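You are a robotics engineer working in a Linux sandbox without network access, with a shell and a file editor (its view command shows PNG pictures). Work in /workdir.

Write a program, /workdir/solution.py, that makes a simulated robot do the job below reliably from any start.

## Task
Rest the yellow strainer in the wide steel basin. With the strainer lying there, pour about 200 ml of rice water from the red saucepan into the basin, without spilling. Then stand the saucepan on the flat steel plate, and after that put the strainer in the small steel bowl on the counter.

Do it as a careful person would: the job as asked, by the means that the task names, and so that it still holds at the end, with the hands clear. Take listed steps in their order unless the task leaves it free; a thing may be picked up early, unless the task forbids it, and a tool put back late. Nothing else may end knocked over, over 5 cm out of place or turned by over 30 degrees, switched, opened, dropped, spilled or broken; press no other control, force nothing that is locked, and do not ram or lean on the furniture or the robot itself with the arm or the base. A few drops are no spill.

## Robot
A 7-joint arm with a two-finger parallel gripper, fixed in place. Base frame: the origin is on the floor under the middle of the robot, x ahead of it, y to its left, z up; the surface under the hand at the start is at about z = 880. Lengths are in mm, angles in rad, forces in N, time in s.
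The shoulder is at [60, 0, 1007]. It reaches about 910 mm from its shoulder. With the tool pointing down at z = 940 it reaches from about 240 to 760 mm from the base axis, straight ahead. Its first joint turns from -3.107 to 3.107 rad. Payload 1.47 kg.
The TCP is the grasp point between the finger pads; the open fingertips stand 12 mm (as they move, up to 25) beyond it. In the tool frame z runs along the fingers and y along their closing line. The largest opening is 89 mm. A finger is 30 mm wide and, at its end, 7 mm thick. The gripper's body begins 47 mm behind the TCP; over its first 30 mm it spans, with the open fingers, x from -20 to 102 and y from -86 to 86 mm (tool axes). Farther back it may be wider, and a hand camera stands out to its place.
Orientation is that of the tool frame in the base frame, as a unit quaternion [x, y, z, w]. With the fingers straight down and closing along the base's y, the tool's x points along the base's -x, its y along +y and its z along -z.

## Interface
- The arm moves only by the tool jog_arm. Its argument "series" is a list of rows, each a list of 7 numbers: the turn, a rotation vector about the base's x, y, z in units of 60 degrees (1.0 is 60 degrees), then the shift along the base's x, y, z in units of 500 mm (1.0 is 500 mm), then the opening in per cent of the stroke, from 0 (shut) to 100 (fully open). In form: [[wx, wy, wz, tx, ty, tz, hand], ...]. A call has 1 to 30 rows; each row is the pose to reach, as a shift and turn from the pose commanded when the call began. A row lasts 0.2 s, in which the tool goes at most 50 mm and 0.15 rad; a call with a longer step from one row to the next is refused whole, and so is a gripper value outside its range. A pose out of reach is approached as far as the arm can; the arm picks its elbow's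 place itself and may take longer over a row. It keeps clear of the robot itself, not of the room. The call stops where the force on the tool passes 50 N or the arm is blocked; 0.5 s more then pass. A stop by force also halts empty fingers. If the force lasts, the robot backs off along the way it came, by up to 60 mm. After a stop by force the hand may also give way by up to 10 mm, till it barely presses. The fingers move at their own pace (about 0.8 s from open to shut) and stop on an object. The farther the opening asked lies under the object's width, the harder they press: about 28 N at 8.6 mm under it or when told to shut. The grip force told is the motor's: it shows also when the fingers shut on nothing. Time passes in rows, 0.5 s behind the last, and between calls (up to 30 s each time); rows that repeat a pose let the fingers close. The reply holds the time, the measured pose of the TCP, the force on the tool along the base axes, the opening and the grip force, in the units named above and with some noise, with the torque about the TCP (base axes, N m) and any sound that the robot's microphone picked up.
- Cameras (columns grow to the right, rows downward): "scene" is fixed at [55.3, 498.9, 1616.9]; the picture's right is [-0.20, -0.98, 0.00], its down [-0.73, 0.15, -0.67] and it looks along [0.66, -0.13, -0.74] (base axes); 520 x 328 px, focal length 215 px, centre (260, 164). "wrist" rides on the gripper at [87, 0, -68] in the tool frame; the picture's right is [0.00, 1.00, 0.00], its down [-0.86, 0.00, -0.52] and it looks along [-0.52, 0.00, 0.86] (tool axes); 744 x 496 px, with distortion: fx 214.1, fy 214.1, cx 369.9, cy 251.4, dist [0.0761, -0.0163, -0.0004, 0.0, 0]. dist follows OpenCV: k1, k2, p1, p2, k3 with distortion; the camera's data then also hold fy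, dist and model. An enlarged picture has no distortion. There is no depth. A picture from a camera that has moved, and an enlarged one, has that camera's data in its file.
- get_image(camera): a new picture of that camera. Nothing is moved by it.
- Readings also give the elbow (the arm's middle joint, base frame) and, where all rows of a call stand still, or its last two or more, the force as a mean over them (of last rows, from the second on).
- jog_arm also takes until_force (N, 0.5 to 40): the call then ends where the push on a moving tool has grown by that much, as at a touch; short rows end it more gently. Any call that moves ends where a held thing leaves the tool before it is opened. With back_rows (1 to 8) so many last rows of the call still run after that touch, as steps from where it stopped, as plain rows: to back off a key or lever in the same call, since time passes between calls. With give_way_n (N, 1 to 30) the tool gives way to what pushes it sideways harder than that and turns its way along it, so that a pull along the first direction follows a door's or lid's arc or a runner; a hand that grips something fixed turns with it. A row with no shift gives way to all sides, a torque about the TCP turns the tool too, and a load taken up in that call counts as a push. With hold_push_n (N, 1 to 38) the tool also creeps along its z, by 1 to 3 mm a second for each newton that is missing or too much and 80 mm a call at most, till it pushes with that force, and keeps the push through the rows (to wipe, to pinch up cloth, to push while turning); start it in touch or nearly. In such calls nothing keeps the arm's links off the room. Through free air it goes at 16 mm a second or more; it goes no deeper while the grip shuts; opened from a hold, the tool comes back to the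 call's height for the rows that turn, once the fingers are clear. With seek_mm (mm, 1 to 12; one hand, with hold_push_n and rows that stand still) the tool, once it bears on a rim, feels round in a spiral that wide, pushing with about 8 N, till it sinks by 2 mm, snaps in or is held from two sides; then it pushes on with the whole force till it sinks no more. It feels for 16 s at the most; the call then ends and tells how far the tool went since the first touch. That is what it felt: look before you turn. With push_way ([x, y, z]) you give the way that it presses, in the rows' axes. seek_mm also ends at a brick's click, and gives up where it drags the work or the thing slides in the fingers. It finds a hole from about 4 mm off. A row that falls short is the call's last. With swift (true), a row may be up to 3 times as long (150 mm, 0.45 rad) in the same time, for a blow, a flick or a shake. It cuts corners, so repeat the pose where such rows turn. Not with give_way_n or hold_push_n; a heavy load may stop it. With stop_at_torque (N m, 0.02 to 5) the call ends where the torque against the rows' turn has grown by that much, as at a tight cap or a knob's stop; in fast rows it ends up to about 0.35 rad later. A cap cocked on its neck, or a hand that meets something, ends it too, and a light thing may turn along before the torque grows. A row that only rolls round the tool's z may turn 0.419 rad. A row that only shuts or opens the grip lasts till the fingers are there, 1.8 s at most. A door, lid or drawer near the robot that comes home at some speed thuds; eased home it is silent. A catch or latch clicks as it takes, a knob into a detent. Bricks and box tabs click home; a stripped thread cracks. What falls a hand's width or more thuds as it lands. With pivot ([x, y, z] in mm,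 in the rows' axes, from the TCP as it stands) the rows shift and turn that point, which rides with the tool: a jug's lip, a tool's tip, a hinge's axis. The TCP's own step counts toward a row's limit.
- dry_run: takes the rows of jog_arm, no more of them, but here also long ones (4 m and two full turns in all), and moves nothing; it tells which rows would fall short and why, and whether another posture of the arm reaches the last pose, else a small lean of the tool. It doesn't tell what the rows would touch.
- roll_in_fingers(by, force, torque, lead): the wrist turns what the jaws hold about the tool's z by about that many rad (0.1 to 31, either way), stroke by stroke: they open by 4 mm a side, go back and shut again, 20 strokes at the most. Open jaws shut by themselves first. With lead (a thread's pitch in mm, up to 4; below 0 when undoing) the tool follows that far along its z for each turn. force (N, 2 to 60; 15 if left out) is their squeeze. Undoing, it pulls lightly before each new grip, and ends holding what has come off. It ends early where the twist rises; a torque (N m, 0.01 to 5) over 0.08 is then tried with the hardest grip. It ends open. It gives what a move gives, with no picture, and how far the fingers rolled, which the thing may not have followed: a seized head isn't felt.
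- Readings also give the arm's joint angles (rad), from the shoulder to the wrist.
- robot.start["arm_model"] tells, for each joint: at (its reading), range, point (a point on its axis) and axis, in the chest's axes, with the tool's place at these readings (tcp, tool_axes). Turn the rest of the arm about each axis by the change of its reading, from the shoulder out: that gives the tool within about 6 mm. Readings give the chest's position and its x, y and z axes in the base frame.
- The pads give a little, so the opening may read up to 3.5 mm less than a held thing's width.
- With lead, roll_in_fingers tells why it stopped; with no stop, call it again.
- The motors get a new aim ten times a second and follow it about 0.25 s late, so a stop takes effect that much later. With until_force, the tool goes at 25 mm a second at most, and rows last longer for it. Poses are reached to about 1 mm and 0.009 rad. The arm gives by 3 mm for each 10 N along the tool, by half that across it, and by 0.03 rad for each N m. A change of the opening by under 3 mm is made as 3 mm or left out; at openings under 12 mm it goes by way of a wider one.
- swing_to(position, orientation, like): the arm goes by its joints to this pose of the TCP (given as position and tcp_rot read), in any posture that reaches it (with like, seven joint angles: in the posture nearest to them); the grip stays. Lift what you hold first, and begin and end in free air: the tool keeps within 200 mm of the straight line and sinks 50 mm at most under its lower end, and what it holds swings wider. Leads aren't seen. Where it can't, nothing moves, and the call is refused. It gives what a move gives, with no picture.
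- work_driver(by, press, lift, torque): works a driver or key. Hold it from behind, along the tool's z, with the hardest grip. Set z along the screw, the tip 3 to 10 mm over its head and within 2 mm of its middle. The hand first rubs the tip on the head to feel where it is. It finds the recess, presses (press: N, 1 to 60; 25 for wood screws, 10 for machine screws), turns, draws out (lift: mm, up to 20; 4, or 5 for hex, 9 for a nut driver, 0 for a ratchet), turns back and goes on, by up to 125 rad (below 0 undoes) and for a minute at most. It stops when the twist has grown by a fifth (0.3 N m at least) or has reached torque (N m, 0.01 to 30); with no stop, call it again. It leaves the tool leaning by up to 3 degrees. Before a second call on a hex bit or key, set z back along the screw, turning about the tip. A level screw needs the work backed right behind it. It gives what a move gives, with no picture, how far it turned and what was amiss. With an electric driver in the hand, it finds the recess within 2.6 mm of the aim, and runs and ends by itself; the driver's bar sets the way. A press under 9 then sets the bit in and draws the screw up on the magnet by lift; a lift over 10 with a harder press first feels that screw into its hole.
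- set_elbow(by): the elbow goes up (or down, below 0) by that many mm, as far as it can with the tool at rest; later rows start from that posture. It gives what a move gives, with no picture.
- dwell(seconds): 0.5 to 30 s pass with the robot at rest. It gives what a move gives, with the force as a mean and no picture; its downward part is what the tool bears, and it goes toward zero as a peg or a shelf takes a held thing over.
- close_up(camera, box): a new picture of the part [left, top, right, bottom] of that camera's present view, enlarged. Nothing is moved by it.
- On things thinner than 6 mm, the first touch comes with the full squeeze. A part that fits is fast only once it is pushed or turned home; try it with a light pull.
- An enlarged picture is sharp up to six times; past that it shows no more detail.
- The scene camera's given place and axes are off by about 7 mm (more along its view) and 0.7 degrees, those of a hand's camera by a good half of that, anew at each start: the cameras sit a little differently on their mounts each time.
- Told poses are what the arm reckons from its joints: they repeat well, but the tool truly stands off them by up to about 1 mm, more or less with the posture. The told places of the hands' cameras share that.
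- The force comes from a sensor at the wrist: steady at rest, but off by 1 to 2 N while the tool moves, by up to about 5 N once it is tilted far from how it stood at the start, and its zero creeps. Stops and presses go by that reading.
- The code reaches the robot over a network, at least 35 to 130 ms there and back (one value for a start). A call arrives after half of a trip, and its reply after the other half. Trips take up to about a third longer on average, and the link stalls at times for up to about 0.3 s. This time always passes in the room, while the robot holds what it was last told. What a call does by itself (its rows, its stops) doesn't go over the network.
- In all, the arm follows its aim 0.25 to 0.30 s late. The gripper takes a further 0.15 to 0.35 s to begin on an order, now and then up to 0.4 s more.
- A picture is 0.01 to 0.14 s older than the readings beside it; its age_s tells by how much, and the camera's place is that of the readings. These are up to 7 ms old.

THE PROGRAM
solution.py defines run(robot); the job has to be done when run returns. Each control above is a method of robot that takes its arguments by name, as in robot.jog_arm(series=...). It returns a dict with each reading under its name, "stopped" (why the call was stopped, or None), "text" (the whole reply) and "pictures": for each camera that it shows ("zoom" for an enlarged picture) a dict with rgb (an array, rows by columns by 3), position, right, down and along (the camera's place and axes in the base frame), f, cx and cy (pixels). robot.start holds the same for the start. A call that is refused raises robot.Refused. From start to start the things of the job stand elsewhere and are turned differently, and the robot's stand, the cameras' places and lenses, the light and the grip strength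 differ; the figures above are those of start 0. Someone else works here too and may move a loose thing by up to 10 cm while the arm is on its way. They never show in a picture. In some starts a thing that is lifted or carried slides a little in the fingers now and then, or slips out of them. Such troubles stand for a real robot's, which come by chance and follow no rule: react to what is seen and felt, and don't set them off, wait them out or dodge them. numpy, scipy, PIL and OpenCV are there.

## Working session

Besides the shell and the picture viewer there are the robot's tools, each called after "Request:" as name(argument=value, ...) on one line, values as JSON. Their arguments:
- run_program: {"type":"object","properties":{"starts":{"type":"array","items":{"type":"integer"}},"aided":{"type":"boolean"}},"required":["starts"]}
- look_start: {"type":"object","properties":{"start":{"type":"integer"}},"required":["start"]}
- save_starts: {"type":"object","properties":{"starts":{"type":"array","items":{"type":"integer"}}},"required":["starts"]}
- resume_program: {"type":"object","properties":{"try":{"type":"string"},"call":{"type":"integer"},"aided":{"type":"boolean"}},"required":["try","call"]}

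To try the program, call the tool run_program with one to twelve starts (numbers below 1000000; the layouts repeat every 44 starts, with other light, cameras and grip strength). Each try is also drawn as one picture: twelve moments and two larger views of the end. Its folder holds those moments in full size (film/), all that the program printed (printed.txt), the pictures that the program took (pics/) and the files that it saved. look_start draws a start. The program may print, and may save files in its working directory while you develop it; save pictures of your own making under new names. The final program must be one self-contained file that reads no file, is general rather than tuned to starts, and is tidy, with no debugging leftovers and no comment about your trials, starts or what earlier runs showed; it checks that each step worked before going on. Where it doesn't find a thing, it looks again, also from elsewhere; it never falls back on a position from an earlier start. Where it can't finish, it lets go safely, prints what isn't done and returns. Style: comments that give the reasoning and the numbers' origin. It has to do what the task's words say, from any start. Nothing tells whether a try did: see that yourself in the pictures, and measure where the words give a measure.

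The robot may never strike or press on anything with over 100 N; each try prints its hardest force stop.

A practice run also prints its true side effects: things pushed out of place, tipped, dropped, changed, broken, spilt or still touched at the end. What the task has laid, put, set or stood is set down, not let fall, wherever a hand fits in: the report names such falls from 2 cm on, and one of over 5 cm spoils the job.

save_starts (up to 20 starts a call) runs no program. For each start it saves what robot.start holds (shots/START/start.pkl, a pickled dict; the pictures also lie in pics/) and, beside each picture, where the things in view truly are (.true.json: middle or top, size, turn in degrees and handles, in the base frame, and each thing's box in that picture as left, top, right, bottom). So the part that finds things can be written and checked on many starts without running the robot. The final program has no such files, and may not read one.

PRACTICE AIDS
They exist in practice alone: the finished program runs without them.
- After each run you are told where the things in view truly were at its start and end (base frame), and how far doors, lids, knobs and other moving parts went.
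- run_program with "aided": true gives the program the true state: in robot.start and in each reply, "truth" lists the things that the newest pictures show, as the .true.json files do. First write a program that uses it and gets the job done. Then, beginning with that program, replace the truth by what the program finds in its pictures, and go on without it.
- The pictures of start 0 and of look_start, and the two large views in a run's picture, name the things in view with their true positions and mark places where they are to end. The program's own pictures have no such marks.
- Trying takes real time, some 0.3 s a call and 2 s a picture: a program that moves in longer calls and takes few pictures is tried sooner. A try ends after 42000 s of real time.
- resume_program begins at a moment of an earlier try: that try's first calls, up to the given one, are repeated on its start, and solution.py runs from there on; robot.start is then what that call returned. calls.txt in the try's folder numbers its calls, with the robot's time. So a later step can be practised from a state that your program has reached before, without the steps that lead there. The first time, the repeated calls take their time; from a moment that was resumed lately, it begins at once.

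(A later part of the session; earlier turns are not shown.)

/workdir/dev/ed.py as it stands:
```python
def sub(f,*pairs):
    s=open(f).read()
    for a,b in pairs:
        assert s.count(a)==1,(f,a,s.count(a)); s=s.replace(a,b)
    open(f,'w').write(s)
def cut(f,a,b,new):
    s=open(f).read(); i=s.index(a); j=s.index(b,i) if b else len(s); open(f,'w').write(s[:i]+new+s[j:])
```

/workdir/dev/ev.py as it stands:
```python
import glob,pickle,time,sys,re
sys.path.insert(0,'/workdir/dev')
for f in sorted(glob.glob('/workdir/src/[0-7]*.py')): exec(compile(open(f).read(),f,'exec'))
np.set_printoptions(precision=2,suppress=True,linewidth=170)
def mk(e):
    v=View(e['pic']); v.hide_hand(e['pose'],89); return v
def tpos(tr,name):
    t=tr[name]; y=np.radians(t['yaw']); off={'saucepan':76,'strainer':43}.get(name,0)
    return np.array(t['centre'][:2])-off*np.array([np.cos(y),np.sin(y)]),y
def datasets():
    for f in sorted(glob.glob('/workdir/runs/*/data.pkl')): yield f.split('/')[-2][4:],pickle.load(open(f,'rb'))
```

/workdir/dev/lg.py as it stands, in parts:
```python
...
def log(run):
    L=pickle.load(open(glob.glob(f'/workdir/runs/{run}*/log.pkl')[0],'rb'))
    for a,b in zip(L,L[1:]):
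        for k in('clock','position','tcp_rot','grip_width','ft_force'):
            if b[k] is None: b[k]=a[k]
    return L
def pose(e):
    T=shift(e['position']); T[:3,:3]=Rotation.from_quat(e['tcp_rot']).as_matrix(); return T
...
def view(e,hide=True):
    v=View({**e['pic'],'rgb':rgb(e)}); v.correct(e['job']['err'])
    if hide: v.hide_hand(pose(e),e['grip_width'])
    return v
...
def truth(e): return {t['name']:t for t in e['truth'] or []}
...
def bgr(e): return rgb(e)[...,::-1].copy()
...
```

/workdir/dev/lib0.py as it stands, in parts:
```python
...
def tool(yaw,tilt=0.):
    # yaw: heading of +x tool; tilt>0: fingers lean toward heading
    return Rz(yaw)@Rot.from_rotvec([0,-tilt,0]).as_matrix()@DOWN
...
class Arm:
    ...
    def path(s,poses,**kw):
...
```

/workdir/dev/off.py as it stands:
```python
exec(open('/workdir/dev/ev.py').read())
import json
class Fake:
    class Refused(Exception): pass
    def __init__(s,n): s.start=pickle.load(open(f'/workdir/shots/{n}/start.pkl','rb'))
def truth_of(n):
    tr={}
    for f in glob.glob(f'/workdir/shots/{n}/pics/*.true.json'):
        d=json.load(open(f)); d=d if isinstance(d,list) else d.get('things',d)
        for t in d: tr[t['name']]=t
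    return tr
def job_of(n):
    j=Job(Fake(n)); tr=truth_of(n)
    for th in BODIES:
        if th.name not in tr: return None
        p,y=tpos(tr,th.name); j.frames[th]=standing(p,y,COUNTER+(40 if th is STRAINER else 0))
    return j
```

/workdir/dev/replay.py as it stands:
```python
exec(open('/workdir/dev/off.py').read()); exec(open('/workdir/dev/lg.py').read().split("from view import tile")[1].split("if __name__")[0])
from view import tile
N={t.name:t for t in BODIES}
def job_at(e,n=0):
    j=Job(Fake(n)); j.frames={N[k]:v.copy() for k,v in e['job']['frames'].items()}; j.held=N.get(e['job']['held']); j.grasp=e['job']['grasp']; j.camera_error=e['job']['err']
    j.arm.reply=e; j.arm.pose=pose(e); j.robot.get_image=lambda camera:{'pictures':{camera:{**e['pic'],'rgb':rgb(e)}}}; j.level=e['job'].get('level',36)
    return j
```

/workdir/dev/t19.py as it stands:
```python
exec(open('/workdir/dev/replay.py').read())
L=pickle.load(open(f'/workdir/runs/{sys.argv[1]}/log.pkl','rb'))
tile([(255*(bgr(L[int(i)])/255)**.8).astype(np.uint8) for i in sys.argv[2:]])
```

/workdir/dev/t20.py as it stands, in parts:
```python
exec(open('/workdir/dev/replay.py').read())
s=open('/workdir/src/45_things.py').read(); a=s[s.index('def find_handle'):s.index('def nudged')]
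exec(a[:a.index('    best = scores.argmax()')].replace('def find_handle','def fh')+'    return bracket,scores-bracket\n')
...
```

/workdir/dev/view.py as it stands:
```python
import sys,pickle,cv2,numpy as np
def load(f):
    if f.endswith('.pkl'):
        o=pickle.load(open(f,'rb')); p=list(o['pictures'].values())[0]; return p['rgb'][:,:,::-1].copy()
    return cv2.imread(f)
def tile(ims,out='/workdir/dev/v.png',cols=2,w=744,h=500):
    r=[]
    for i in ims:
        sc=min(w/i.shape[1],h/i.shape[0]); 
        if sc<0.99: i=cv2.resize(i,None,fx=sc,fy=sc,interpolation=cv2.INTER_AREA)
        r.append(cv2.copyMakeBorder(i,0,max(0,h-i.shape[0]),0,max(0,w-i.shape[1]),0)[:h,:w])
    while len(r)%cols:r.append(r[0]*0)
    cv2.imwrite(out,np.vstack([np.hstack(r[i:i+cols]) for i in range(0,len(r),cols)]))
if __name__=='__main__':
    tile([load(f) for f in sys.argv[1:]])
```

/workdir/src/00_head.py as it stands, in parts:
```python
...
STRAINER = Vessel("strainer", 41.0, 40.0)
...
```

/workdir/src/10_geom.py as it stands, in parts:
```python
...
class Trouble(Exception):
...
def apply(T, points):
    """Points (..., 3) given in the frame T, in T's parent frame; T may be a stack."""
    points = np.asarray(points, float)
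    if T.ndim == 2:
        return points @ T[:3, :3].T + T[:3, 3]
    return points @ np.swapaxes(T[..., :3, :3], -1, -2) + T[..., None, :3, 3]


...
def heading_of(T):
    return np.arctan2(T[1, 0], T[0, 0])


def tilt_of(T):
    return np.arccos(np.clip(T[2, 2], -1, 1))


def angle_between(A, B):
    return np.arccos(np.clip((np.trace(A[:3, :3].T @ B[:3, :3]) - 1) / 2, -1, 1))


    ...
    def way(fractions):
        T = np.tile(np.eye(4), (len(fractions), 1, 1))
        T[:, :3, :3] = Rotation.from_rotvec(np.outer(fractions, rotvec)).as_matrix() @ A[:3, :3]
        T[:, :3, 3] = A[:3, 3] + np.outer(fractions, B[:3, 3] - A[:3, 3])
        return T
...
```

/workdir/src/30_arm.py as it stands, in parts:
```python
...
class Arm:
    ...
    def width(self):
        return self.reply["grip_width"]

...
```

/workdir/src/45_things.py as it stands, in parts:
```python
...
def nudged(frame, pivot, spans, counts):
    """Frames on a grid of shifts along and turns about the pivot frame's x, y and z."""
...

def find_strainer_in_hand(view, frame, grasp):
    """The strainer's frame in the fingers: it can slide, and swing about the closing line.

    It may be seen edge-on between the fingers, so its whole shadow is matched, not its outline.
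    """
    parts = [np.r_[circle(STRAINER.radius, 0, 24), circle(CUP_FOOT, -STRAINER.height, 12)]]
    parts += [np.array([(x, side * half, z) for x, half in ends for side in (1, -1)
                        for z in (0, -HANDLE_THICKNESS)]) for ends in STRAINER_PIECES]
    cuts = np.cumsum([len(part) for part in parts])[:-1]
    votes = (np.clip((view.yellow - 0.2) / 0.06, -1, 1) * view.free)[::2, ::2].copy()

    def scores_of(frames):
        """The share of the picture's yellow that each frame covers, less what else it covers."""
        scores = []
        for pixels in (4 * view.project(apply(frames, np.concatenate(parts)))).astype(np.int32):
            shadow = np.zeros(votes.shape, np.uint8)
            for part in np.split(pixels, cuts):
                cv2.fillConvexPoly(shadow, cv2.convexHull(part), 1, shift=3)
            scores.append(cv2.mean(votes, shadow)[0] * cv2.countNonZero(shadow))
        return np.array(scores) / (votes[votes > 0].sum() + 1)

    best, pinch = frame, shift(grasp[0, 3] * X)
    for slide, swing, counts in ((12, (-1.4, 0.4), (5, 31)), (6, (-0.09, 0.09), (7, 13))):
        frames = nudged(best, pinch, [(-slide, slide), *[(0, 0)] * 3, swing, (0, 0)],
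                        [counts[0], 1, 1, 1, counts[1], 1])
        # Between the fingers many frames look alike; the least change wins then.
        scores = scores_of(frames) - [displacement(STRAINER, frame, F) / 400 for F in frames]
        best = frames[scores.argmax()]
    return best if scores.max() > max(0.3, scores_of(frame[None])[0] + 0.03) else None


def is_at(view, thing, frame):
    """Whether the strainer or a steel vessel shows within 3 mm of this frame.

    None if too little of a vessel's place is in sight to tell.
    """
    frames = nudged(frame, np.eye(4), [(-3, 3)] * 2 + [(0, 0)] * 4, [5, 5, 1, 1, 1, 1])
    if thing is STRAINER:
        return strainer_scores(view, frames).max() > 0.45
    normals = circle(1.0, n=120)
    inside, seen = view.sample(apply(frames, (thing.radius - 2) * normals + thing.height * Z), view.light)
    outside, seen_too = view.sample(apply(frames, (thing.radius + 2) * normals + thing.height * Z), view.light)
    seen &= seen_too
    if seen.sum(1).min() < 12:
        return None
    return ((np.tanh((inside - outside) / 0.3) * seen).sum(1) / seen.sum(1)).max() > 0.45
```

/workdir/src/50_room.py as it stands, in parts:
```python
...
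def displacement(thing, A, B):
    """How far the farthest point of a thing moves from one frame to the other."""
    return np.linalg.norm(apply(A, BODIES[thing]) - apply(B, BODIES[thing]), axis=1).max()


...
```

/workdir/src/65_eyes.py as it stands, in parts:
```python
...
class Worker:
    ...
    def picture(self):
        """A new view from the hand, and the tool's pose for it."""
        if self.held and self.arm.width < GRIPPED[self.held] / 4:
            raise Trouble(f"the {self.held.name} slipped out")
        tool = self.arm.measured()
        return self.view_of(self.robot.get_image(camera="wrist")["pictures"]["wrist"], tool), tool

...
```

```bash
cd /workdir; python3 dev/lg.py 026_start880027 88 205 | grep -v "'go', 'go'"; cat > dev/t22.py <<'E'
exec(open('/workdir/dev/replay.py').read())
L=pickle.load(open(f'/workdir/runs/{sys.argv[1]}/log.pkl','rb'))
for i,e in enumerate(L):
    if 'pic' in e and int(sys.argv[2])<=e['clock']<=int(sys.argv[3]):
        t=truth(e); s=t.get('strainer'); b=t.get('steel basin'); F=pose(e)@np.linalg.inv(e['job']['grasp']) if e['job']['held']=='strainer' else e['job']['frames'].get('strainer')
        print(i,round(e['clock']),s and (s['centre'],s['yaw'],s['tilt']),b and b['centre'],'belief',apply(F,[43,0,-20]).round(),round(np.degrees(tilt_of(F))))
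E
python3 dev/t22.py 026_start880027 88 215
```

```text
43 88 jog  ['feel', 'take'] [680 -61 926] 48.0 [-0.5, -0.2, -0.1] 
44 90 jog  ['grip', 'take'] [680 -61 925] 25.3 [-0.37, -0.13, 0.01] 
45 91 dwe  ['rest', 'take'] [680 -61 925] 25.3 [-0.39, -0.14, 0.01] 
46 93 jog  ['move', 'take'] [680 -61 951] 25.3 [-0.3, -0.1, -0.5] 
47 93 get 11 ['picture', 'glance'] [680 -61 951] 25.3 [-0.3, -0.1, -0.5] 
52 102 get 12 ['picture', 'glance'] [ 299  377 1182] 25.3 [-0.1, 0.0, -0.4] 
57 109 get 13 ['picture', 'glance'] [ 445  258 1066] 25.6 [-0.2, -0.1, 0.0] 
58 111 jog  ['feel', 'set_down'] [ 446  258 1045] 25.6 [0.1, -0.2, -0.3] stopped in row 6: the force on
59 112 jog  ['move', 'set_down'] [ 445  258 1066] 25.6 [0.0, -0.2, -0.4] 
60 113 dwe  ['rest', 'recover'] [ 445  258 1066] 25.6 [0.08, -0.05, -0.33] 
64 120 get 14 ['picture', 'glance'] [681 -65 965] 25.6 [-0.9, -0.1, -0.7] 
65 122 jog  ['feel', 'set_down'] [684 -75 948] 25.6 [-0.9, 0.1, -0.3] 
66 126 jog  ['feel', 'set_down'] [684 -75 927] 25.6 [-1.0, 0.3, 0.0] stopped in row 16: the force o
67 128 jog  ['grip', 'release'] [684 -75 927] 47.7 [-0.92, 0.18, -0.11] 
68 129 dwe  ['rest', 'release'] [684 -75 927] 47.7 [-0.9, 0.16, -0.1] 
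69 131 jog  ['release', 'set_down'] [ 694 -105  978] 47.7 [-0.5, 0.0, -0.2] 
70 132 dwe  ['rest', 'recover'] [ 694 -105  978] 47.7 [-0.7, -0.02, -0.26] 
71 133 jog  ['move', 'recover'] [ 693 -105  988] 47.7 [-0.5, -0.1, -0.3] 
72 137 swi  ['swing', 'unfold'] [ 465  -67 1297] 47.7 [1.2, -0.5, -0.2] 
73 139 jog  ['survey', 'attempt'] [ 347 -294 1316] 47.7 [1.3, -0.3, -0.3] 
74 139 get 15 ['picture', 'glance'] [ 347 -294 1316] 47.7 [1.3, -0.3, -0.3] 
75 142 jog  ['survey', 'attempt'] [ 467  -60 1317] 47.7 [1.2, -0.6, -0.2] 
76 142 get 16 ['picture', 'glance'] [ 467  -60 1317] 47.7 [1.2, -0.6, -0.2] 
77 145 jog  ['survey', 'attempt'] [ 420  198 1317] 47.7 [0.8, -0.4, -0.2] 
78 145 get 17 ['picture', 'glance'] [ 420  198 1317] 47.7 [0.8, -0.4, -0.2] 
79 148 jog  ['survey', 'attempt'] [ 227  376 1317] 47.7 [-0.1, 0.0, -0.3] 
80 148 get 18 ['picture', 'glance'] [ 227  376 1317] 47.7 [-0.1, 0.0, -0.3] 
82 154 jog  ['grip', 'locate'] [ 363  479 1181] 88.8 [0.05, -0.28, -0.17] 
83 154 get 19 ['picture', 'glance'] [ 363  479 1181] 88.8 [0.1, -0.3, -0.2] 
85 160 get 20 ['picture', 'glance'] [ 560   56 1182] 88.8 [0.8, -0.5, -0.3] 
86 162 jog  ['grip', 'approach'] [ 560   56 1182] 47.7 [0.76, -0.4, -0.31] 
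91 171 get 21 ['picture', 'glance'] [679 -59 986] 47.7 [-0.1, -0.1, 0.2] 
92 175 jog  ['feel', 'take'] [680 -59 926] 47.7 [0.0, -0.2, 0.0] 
93 176 jog  ['grip', 'take'] [680 -59 926] 25.3 [0.04, -0.26, -0.02] 
94 177 dwe  ['rest', 'take'] [680 -59 926] 25.3 [0.0, -0.26, 0.0] 
95 179 jog  ['move', 'take'] [680 -59 951] 25.3 [0.0, -0.2, -0.4] 
96 179 get 22 ['picture', 'glance'] [680 -59 951] 25.3 [0.0, -0.2, -0.4] 
101 189 get 23 ['picture', 'glance'] [ 296  415 1183] 25.3 [0.0, -0.2, -0.3] 
106 196 get 24 ['picture', 'glance'] [ 506  254 1066] 25.3 [0.4, -0.1, -0.5] 
108 198 get 25 ['picture', 'glance'] [ 507  248 1067] 25.3 [0.5, -0.4, -0.7] 
109 201 jog  ['feel', 'set_down'] [ 507  248 1002] 25.3 [0.5, -0.3, -0.2] 
47 93 ([652.0, 24.0, 925.0], -71.0, 0) [477.0, 325.0, 919.0] belief [653.  22. 925.] 0
52 102 ([347.0, 451.0, 1113.0], -123.0, 17) [473.0, 375.0, 919.0] belief [ 347.  453. 1194.] 25
57 109 ([454.0, 290.0, 963.0], -106.0, 50) [471.0, 373.0, 919.0] belief [ 464.  330. 1013.] 18
64 120 ([649.0, 35.0, 938.0], -72.0, 9) [471.0, 373.0, 919.0] belief [653.  22. 940.] 1
74 139 ([650.0, 27.0, 900.0], -72.0, 0) [471.0, 373.0, 919.0] belief [653.  21. 902.] 1
76 142 ([650.0, 27.0, 900.0], -72.0, 0) [471.0, 373.0, 919.0] belief [653.  21. 902.] 1
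78 145 ([650.0, 27.0, 900.0], -72.0, 0) [471.0, 373.0, 919.0] belief [653.  21. 902.] 1
80 148 ([650.0, 27.0, 900.0], -72.0, 0) [471.0, 373.0, 919.0] belief [653.  21. 902.] 1
83 154 ([650.0, 27.0, 900.0], -72.0, 0) [471.0, 373.0, 919.0] belief [653.  24. 900.] 1
85 160 ([650.0, 27.0, 900.0], -72.0, 0) [471.0, 373.0, 919.0] belief [653.  24. 900.] 1
91 171 ([650.0, 27.0, 900.0], -72.0, 0) [471.0, 373.0, 919.0] belief [653.  24. 900.] 0
96 179 ([651.0, 27.0, 925.0], -72.0, 0) [471.0, 373.0, 919.0] belief [653.  24. 924.] 0
101 189 ([341.0, 498.0, 1193.0], -119.0, 20) [471.0, 373.0, 919.0] belief [ 341.  493. 1195.] 25
106 196 ([486.0, 326.0, 1007.0], -75.0, 23) [471.0, 373.0, 919.0] belief [ 486.  325. 1013.] 19
108 198 ([487.0, 324.0, 1013.0], -75.0, 19) [471.0, 373.0, 919.0] belief [ 486.  326. 1012.] 19
115 213 ([487.0, 324.0, 927.0], -75.0, 19) [471.0, 373.0, 919.0] belief [487. 326. 926.] 18
```

```bash
cd /workdir; python3 dev/lg.py 026_start880027 92 112; python3 dev/t22.py 026_start311 90 140;  python3 dev/t19.py 026_start880027 47 52 57 64
```

```text
46 93 jog  ['move', 'take'] [680 -61 951] 25.3 [-0.3, -0.1, -0.5] 
47 93 get 11 ['picture', 'glance'] [680 -61 951] 25.3 [-0.3, -0.1, -0.5] 
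48 95 jog  ['go', 'go'] [ 680  -61 1056] 25.3 [-0.3, -0.1, -0.7] 
49 97 jog  ['go', 'go'] [ 508  -44 1056] 25.3 [-0.3, 0.0, -0.2] 
50 101 jog  ['go', 'go'] [ 301  381 1181] 25.3 [0.2, -0.1, -0.4] 
51 102 jog  ['go', 'go'] [ 299  377 1182] 25.3 [-0.1, 0.0, -0.4] 
52 102 get 12 ['picture', 'glance'] [ 299  377 1182] 25.3 [-0.1, 0.0, -0.4] 
53 104 jog  ['go', 'go'] [ 301  380 1182] 25.3 [0.0, -0.3, -0.5] 
54 106 jog  ['go', 'go'] [ 435  250 1104] 25.6 [0.5, 0.4, 0.0] 
55 108 jog  ['go', 'go'] [ 445  258 1104] 25.6 [-0.1, -0.3, -0.3] 
56 109 jog  ['go', 'go'] [ 445  258 1066] 25.6 [-0.2, -0.1, 0.0] 
57 109 get 13 ['picture', 'glance'] [ 445  258 1066] 25.6 [-0.2, -0.1, 0.0] 
58 111 jog  ['feel', 'set_down'] [ 446  258 1045] 25.6 [0.1, -0.2, -0.3] stopped in row 6: the force on
59 112 jog  ['move', 'set_down'] [ 445  258 1066] 25.6 [0.0, -0.2, -0.4] 
49 94 ([427.0, -604.0, 925.0], -89.0, 0) [567.0, -248.0, 919.0] belief [ 426. -605.  925.] 0
52 100 ([468.0, -198.0, 1147.0], -26.0, 7) [567.0, -248.0, 919.0] belief [ 477. -202. 1210.] 25
55 107 ([507.0, -308.0, 961.0], -134.0, 50) [567.0, -248.0, 919.0] belief [ 533. -282. 1013.] 18
56 107 ([507.0, -308.0, 961.0], -134.0, 50) [567.0, -248.0, 919.0] belief [ 533. -282. 1013.] 18
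63 118 ([535.0, -31.0, 1114.0], -75.0, 17) [567.0, -248.0, 919.0] belief [ 541.  -46. 1123.] 26
66 123 ([545.0, -270.0, 1007.0], -135.0, 9) [567.0, -248.0, 919.0] belief [ 534. -283. 1013.] 18
73 138 ([543.0, -272.0, 924.0], -135.0, 17) [567.0, -248.0, 919.0] belief [ 534. -283.  938.] 18
```

View /workdir/dev/v.png

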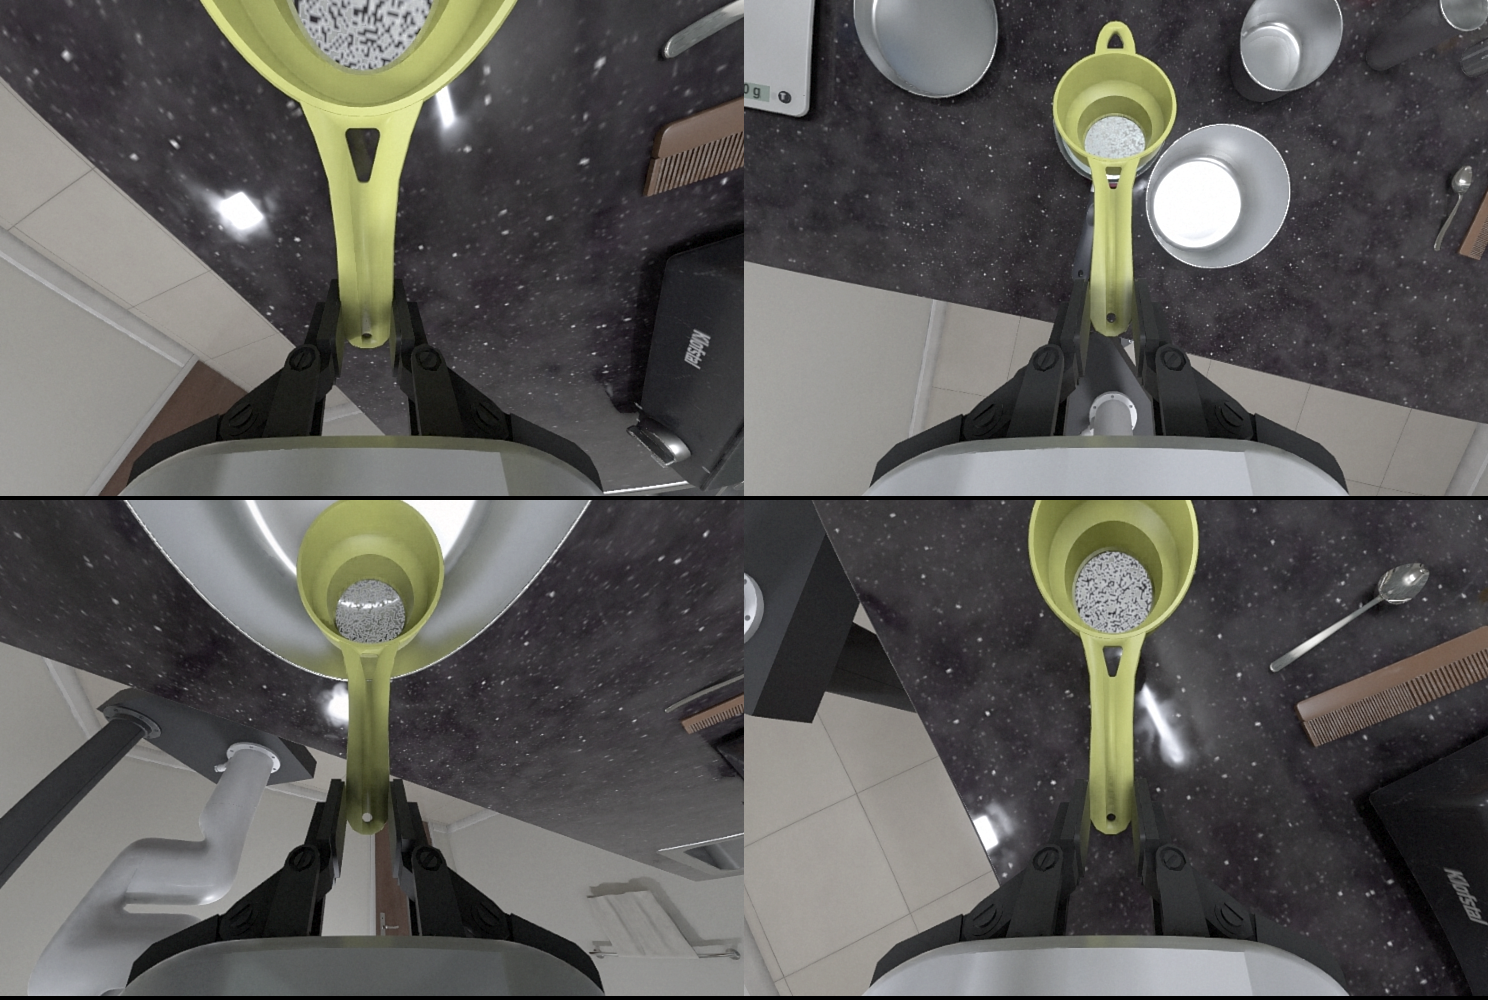

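```bash
cd /workdir
cat > dev/t23.py <<'E'
exec(open('/workdir/dev/replay.py').read())
s=open('/workdir/src/45_things.py').read(); a=s[s.index('def find_strainer_in_hand'):s.index('def is_at')]
exec(a.replace('    return best if','    DBG[:]=scores.max(),scores_of(best[None])[0],scores_of(frame[None])[0],displacement(STRAINER,frame,best),votes[votes>0].sum()\n    return best if')); DBG=[]
n=0;bad=0
for f in sorted(glob.glob('/workdir/runs/02[2-9]*/log.pkl')):
    L=pickle.load(open(f,'rb')); G=None
    for i,e in enumerate(L):
        if not('pic' in e and e['call']=='get_image' and e.get('camera','wrist')=='wrist'): continue
        if e['job']['held']!='strainer': G=None; continue
        t=truth(e).get('strainer')
        if not t or e['grip_width']<10: continue
        j=job_at(e); v,tool=j.picture()
        if G is None: G=j.grasp
        F=tool@np.linalg.inv(G); r=find_strainer_in_hand(v,F,G); err=lambda F:np.linalg.norm(apply(F,[43,0,-20])-t['centre'])
        if r is not None and displacement(STRAINER,F,r)>10: G=np.linalg.inv(r)@tool
        e1=err(tool@np.linalg.inv(G)); n+=1; bad+=e1>8
        if err(F)>8 or e1>8: print(f[14:-8],i,f'tw{np.degrees(heading_of(G)):.0f} before {err(F):.0f} after {e1:.0f}',np.array(DBG),np.percentile(v.yellow[(v.yellow>.12)&(v.free>0)],[20,50,80]))
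print(n,bad)
E
python3 dev/t23.py
```

```text
022_start6 35 tw-0 before 13 after 13 [   0.97    0.98    0.96    2.24 1203.28] [0.26 0.29 0.32]
024_start27 33 tw180 before 13 after 1 [   0.62    0.69    0.58   27.87 5695.34] [0.26 0.3  0.32]
024_start31 28 tw180 before 11 after 3 [   0.69    0.74    0.65   18.96 6989.19] [0.31 0.35 0.38]
024_start6 29 tw0 before 9 after 9 [   0.98    0.99    0.98    2.24 1191.61] [0.27 0.29 0.31]
024_start6 32 tw0 before 8 after 8 [   0.97    0.97    0.97    0.96 1181.29] [0.26 0.29 0.32]
024_start9 26 tw180 before 15 after 5 [   0.42    0.47    0.38   21.55 5392.14] [0.27 0.34 0.39]
024_start9 104 tw180 before 11 after 11 [   0.56    0.6     0.54   15.94 5135.69] [0.24 0.35 0.41]
024_start9 110 tw180 before 19 after 2 [   0.68    0.78    0.6    39.78 5721.05] [0.31 0.37 0.4 ]
024_start9 117 tw180 before 9 after 3 [   0.78    0.82    0.67   16.04 5358.98] [0.32 0.38 0.41]
026_start220059 66 tw180 before 10 after 10 [   0.46    0.47    0.46    1.   5084.07] [0.23 0.32 0.36]
026_start311 27 tw0 before 24 after 24 [  0.91   0.92   0.9    2.23 523.11] [0.21 0.24 0.27]
026_start311 52 tw0 before 64 after 64 [  0.93   0.95   0.81   8.06 652.01] [0.24 0.26 0.28]
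026_start311 55 tw0 before 63 after 63 [  0.19   0.7   -0.09 204.87 291.3 ] [0.18 0.21 0.25]
026_start311 63 tw0 before 58 after 58 [  0.93   0.95   0.81   8.04 647.83] [0.23 0.26 0.28]
026_start311 66 tw0 before 58 after 58 [  0.88   0.9    0.73   8.06 580.82] [0.22 0.26 0.28]
026_start311 103 tw180 before 8 after 8 [   0.55    0.56    0.55    4.2  4590.76] [0.25 0.29 0.3 ]
026_start396016 64 tw180 before 12 after 3 [   0.67    0.73    0.62   24.89 6224.43] [0.28 0.33 0.35]
026_start543198 83 tw-180 before 15 after 1 [   0.63    0.71    0.56   33.66 5934.62] [0.25 0.3  0.33]
026_start880027 52 tw180 before 81 after 81 [   0.25    0.63   -0.83  151.   3675.63] [0.27 0.32 0.35]
026_start880027 57 tw180 before 65 after 65 [   0.3     0.59   -0.03  117.89 5173.68] [0.26 0.31 0.33]
026_start880027 64 tw180 before 56 after 61 [   0.39    0.43    0.08   16.03 5435.76] [0.27 0.32 0.36]
026_start880027 140 tw180 before 9 after 2 [   0.71    0.75    0.59   16.31 4917.26] [0.26 0.33 0.36]
204 14
```

```bash
cd /workdir; python3 - <<'E'
import sys; sys.path.insert(0,'dev')
from ed import *
sub('src/45_things.py',('''        # Between the fingers many frames look alike; the least change wins then.
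        scores = scores_of(frames) - [displacement(STRAINER, frame, F) / 400 for F in frames]
''','''        # Between the fingers many frames look alike. The least change wins then; a swing comes easier than a slide.
        slides = np.linalg.norm((frames @ pinch - frame @ pinch)[:, :3, 3], axis=1)
        scores = scores_of(frames) - slides / 70 - [angle_between(frame, F) / 8 for F in frames]
'''))
E
python3 dev/t23.py
```

```text
022_start6 35 tw-0 before 13 after 13 [   0.96    0.96    0.96    0.96 1203.28] [0.26 0.29 0.32]
024_start27 33 tw180 before 13 after 1 [   0.67    0.69    0.58   27.87 5695.34] [0.26 0.3  0.32]
024_start31 28 tw-180 before 11 after 2 [   0.72    0.73    0.65   21.91 6989.19] [0.31 0.35 0.38]
024_start6 29 tw0 before 9 after 9 [   0.98    0.98    0.98    0.96 1191.61] [0.27 0.29 0.31]
024_start6 32 tw0 before 8 after 8 [   0.97    0.97    0.97    0.96 1181.29] [0.26 0.29 0.32]
024_start9 26 tw180 before 15 after 2 [   0.46    0.48    0.38   27.42 5392.14] [0.27 0.34 0.39]
024_start9 104 tw180 before 11 after 4 [   0.59    0.6     0.54   15.94 5135.69] [0.24 0.35 0.41]
024_start9 110 tw180 before 12 after 3 [   0.76    0.77    0.65   21.96 5721.05] [0.31 0.37 0.4 ]
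024_start9 117 tw180 before 9 after 3 [   0.8     0.81    0.65   16.03 5358.98] [0.32 0.38 0.41]
026_start220059 66 tw180 before 10 after 10 [   0.48    0.49    0.46   15.94 5084.07] [0.23 0.32 0.36]
026_start311 27 tw0 before 24 after 24 [  0.9    0.9    0.9    0.95 523.11] [0.21 0.24 0.27]
026_start311 49 tw0 before 1 after 106 [  0.49   0.66   0.15 238.89 282.71] [0.16 0.2  0.25]
026_start311 52 tw-0 before 65 after 24 [  0.86   0.92   0.1   94.94 652.01] [0.24 0.26 0.28]
026_start311 55 tw0 before 24 after 56 [  0.55   0.6    0.11  73.72 291.3 ] [0.18 0.21 0.25]
026_start311 63 tw0 before 60 after 23 [  0.87   0.92   0.23  86.3  647.83] [0.23 0.26 0.28]
026_start311 66 tw0 before 23 after 23 [  0.89   0.9    0.88   4.88 580.82] [0.22 0.26 0.28]
026_start311 103 tw180 before 8 after 8 [   0.57    0.59    0.55   19.97 4590.76] [0.25 0.29 0.3 ]
026_start396016 64 tw180 before 12 after 3 [   0.72    0.73    0.62   24.89 6224.43] [0.28 0.33 0.35]
026_start543198 83 tw180 before 15 after 3 [   0.68    0.71    0.56   36.81 5934.62] [0.25 0.3  0.33]
026_start880027 52 tw180 before 81 after 19 [   0.48    0.57   -0.83  141.75 3675.63] [0.27 0.32 0.35]
026_start880027 57 tw180 before 14 after 16 [   0.56    0.58    0.29   32.08 5173.68] [0.26 0.31 0.33]
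026_start880027 64 tw180 before 14 after 17 [   0.52    0.53    0.45   19.98 5435.76] [0.27 0.32 0.36]
026_start880027 140 tw180 before 9 after 2 [   0.74    0.75    0.59   16.11 4917.26] [0.26 0.33 0.36]
204 14
```

```bash
cd /workdir; cat > dev/t24.py <<'E'
exec(open('/workdir/dev/replay.py').read())
ims=[]
for s in sys.argv[1:]:
    r,i=s.split(':'); L=pickle.load(open(f'/workdir/runs/{r}/log.pkl','rb')); e=L[int(i)]; j=job_at(e); v,tool=j.picture()
    im=(255*(bgr(e)/255)**.7).astype(np.uint8); y=cv2.applyColorMap(np.clip(v.yellow*255/.4,0,255).astype(np.uint8),cv2.COLORMAP_JET); y[v.free==0]//=3
    ims.append(np.hstack([im[:,250:498],y[:,250:498]]))
tile(ims,cols=3,w=496)
E
python3 dev/t24.py 026_start311:49 026_start311:52 026_start311:55 024_start6:29 026_start220059:66 024_start9:26
```

```text
(no output)
```

View /workdir/dev/v.png

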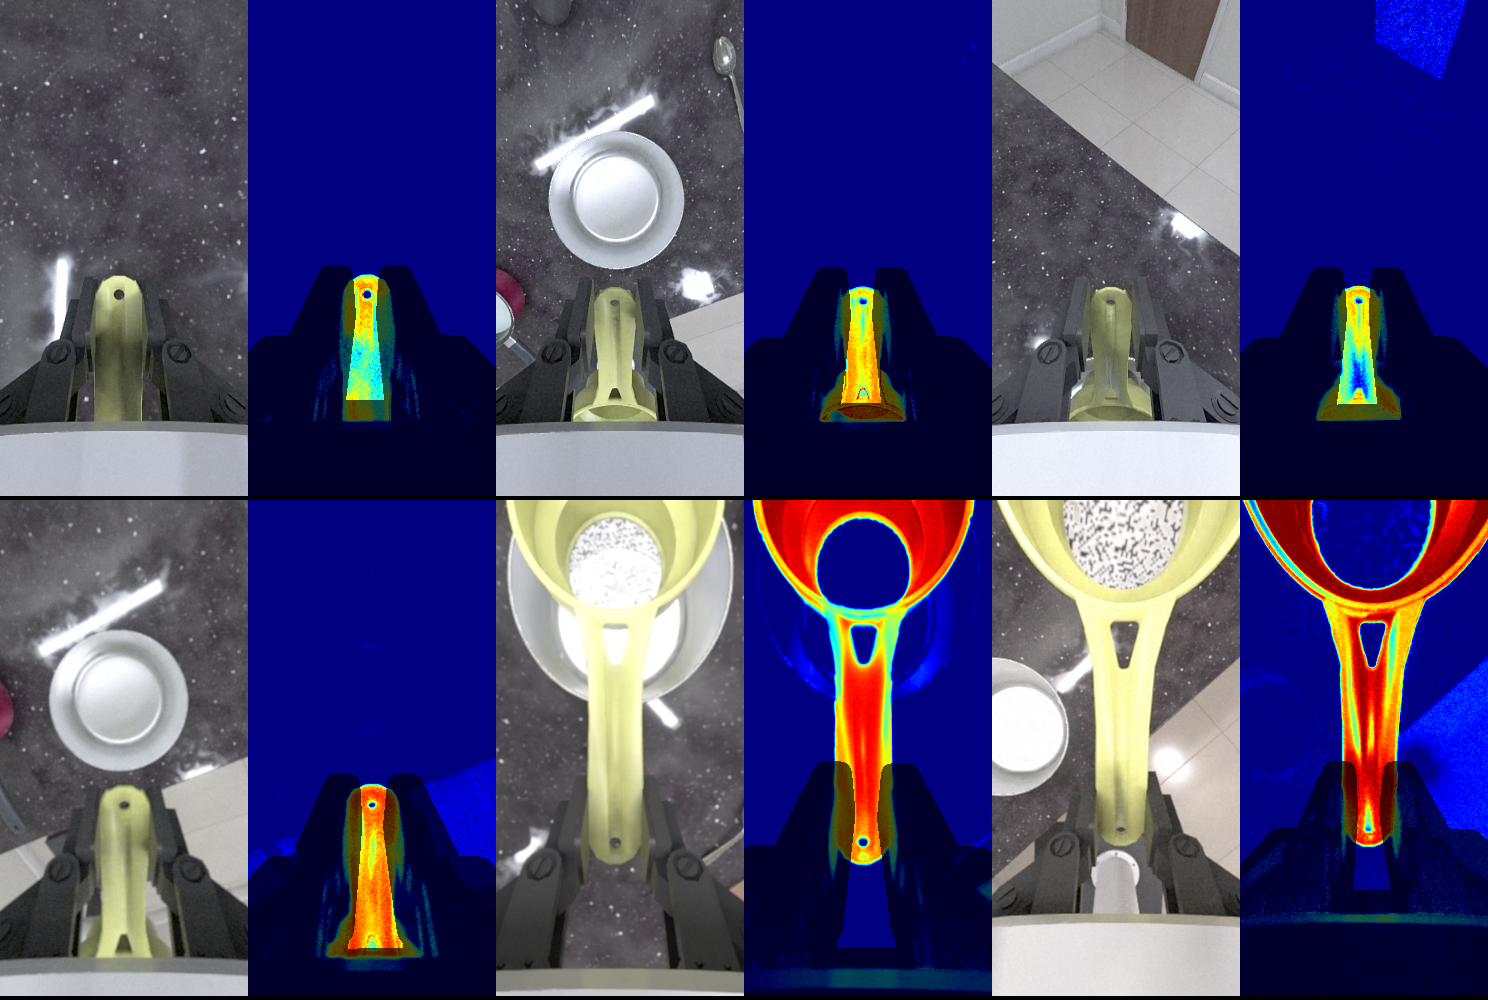

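```bash
cd /workdir; python3 - <<'E'
import sys; sys.path.insert(0,'dev')
from ed import *
sub('src/45_things.py',('''    votes = (np.clip((view.yellow - 0.2) / 0.06, -1, 1) * view.free)[::2, ::2].copy()
''','''    # Glare and shade make the yellow pale, so pale pixels count for little either way.
    votes = (np.interp(view.yellow, [0, 0.08, 0.17, 0.25], [-1, -0.2, 0, 1]) * view.free)[::2, ::2].copy()
'''),('''    for slide, swing, counts in ((12, (-1.4, 0.4), (5, 31)), (6, (-0.09, 0.09), (7, 13))):
        frames = nudged(best, pinch, [(-slide, slide), *[(0, 0)] * 3, swing, (0, 0)],
                        [counts[0], 1, 1, 1, counts[1], 1])
''','''    for slide, sink, swing, counts in ((12, (-8, 0), (-1.4, 0.4), (5, 1, 2, 1, 31, 1)),
                                       (6, (-4, 4), (-0.09, 0.09), (7, 1, 3, 1, 13, 1))):
        frames = nudged(best, pinch, [(-slide, slide), (0, 0), sink, (0, 0), swing, (0, 0)], counts)
'''))
E
python3 dev/t23.py
```

```text
022_start6 35 tw-0 before 13 after 13 [   0.97    0.97    0.97    0.96 1260.18] [0.26 0.29 0.32]
024_start27 33 tw180 before 13 after 1 [   0.73    0.74    0.64   27.87 5946.91] [0.26 0.3  0.32]
024_start31 28 tw-180 before 11 after 2 [   0.74    0.75    0.68   21.91 7063.31] [0.31 0.35 0.38]
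024_start6 29 tw0 before 9 after 9 [   0.99    0.99    0.99    0.96 1225.5 ] [0.27 0.29 0.31]
024_start6 32 tw0 before 8 after 8 [   0.99    0.99    0.99    0.96 1230.93] [0.26 0.29 0.32]
024_start9 26 tw180 before 15 after 4 [   0.56    0.57    0.49   24.48 5578.09] [0.27 0.34 0.39]
024_start9 104 tw180 before 11 after 4 [   0.71    0.72    0.68   15.94 5327.01] [0.24 0.35 0.41]
024_start9 110 tw180 before 12 after 3 [   0.81    0.82    0.71   21.96 5797.59] [0.31 0.37 0.4 ]
024_start9 117 tw180 before 9 after 3 [   0.84    0.85    0.7    16.03 5423.88] [0.32 0.38 0.41]
026_start220059 66 tw180 before 10 after 10 [   0.57    0.58    0.55   18.92 5346.93] [0.23 0.32 0.36]
026_start311 27 tw0 before 24 after 24 [  0.98   0.98   0.98   0.95 647.16] [0.21 0.24 0.27]
026_start311 52 tw0 before 64 after 64 [  0.89   0.95   0.87   4.6  725.35] [0.24 0.26 0.28]
026_start311 55 tw-0 before 63 after 71 [  0.81   0.9    0.71  14.43 409.25] [0.18 0.21 0.25]
026_start311 63 tw-0 before 66 after 66 [  0.97   0.97   0.97   0.98 721.94] [0.23 0.26 0.28]
026_start311 66 tw-0 before 66 after 66 [  0.94   0.97   0.94   2.24 669.58] [0.22 0.26 0.28]
026_start311 103 tw180 before 8 after 8 [   0.64    0.65    0.62   16.82 4853.07] [0.25 0.29 0.3 ]
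026_start396016 64 tw180 before 12 after 3 [   0.75    0.77    0.67   24.89 6400.8 ] [0.28 0.33 0.35]
026_start543198 83 tw180 before 15 after 3 [   0.74    0.76    0.63   36.81 6240.46] [0.25 0.3  0.33]
026_start880027 52 tw180 before 81 after 19 [   0.53    0.62   -0.72  141.75 3818.39] [0.27 0.32 0.35]
026_start880027 57 tw180 before 14 after 16 [   0.62    0.64    0.37   32.08 5395.41] [0.26 0.31 0.33]
026_start880027 64 tw180 before 14 after 18 [   0.57    0.58    0.49   22.98 5567.43] [0.27 0.32 0.36]
026_start880027 140 tw180 before 9 after 3 [   0.77    0.77    0.63   13.09 5100.42] [0.26 0.33 0.36]
204 13
```

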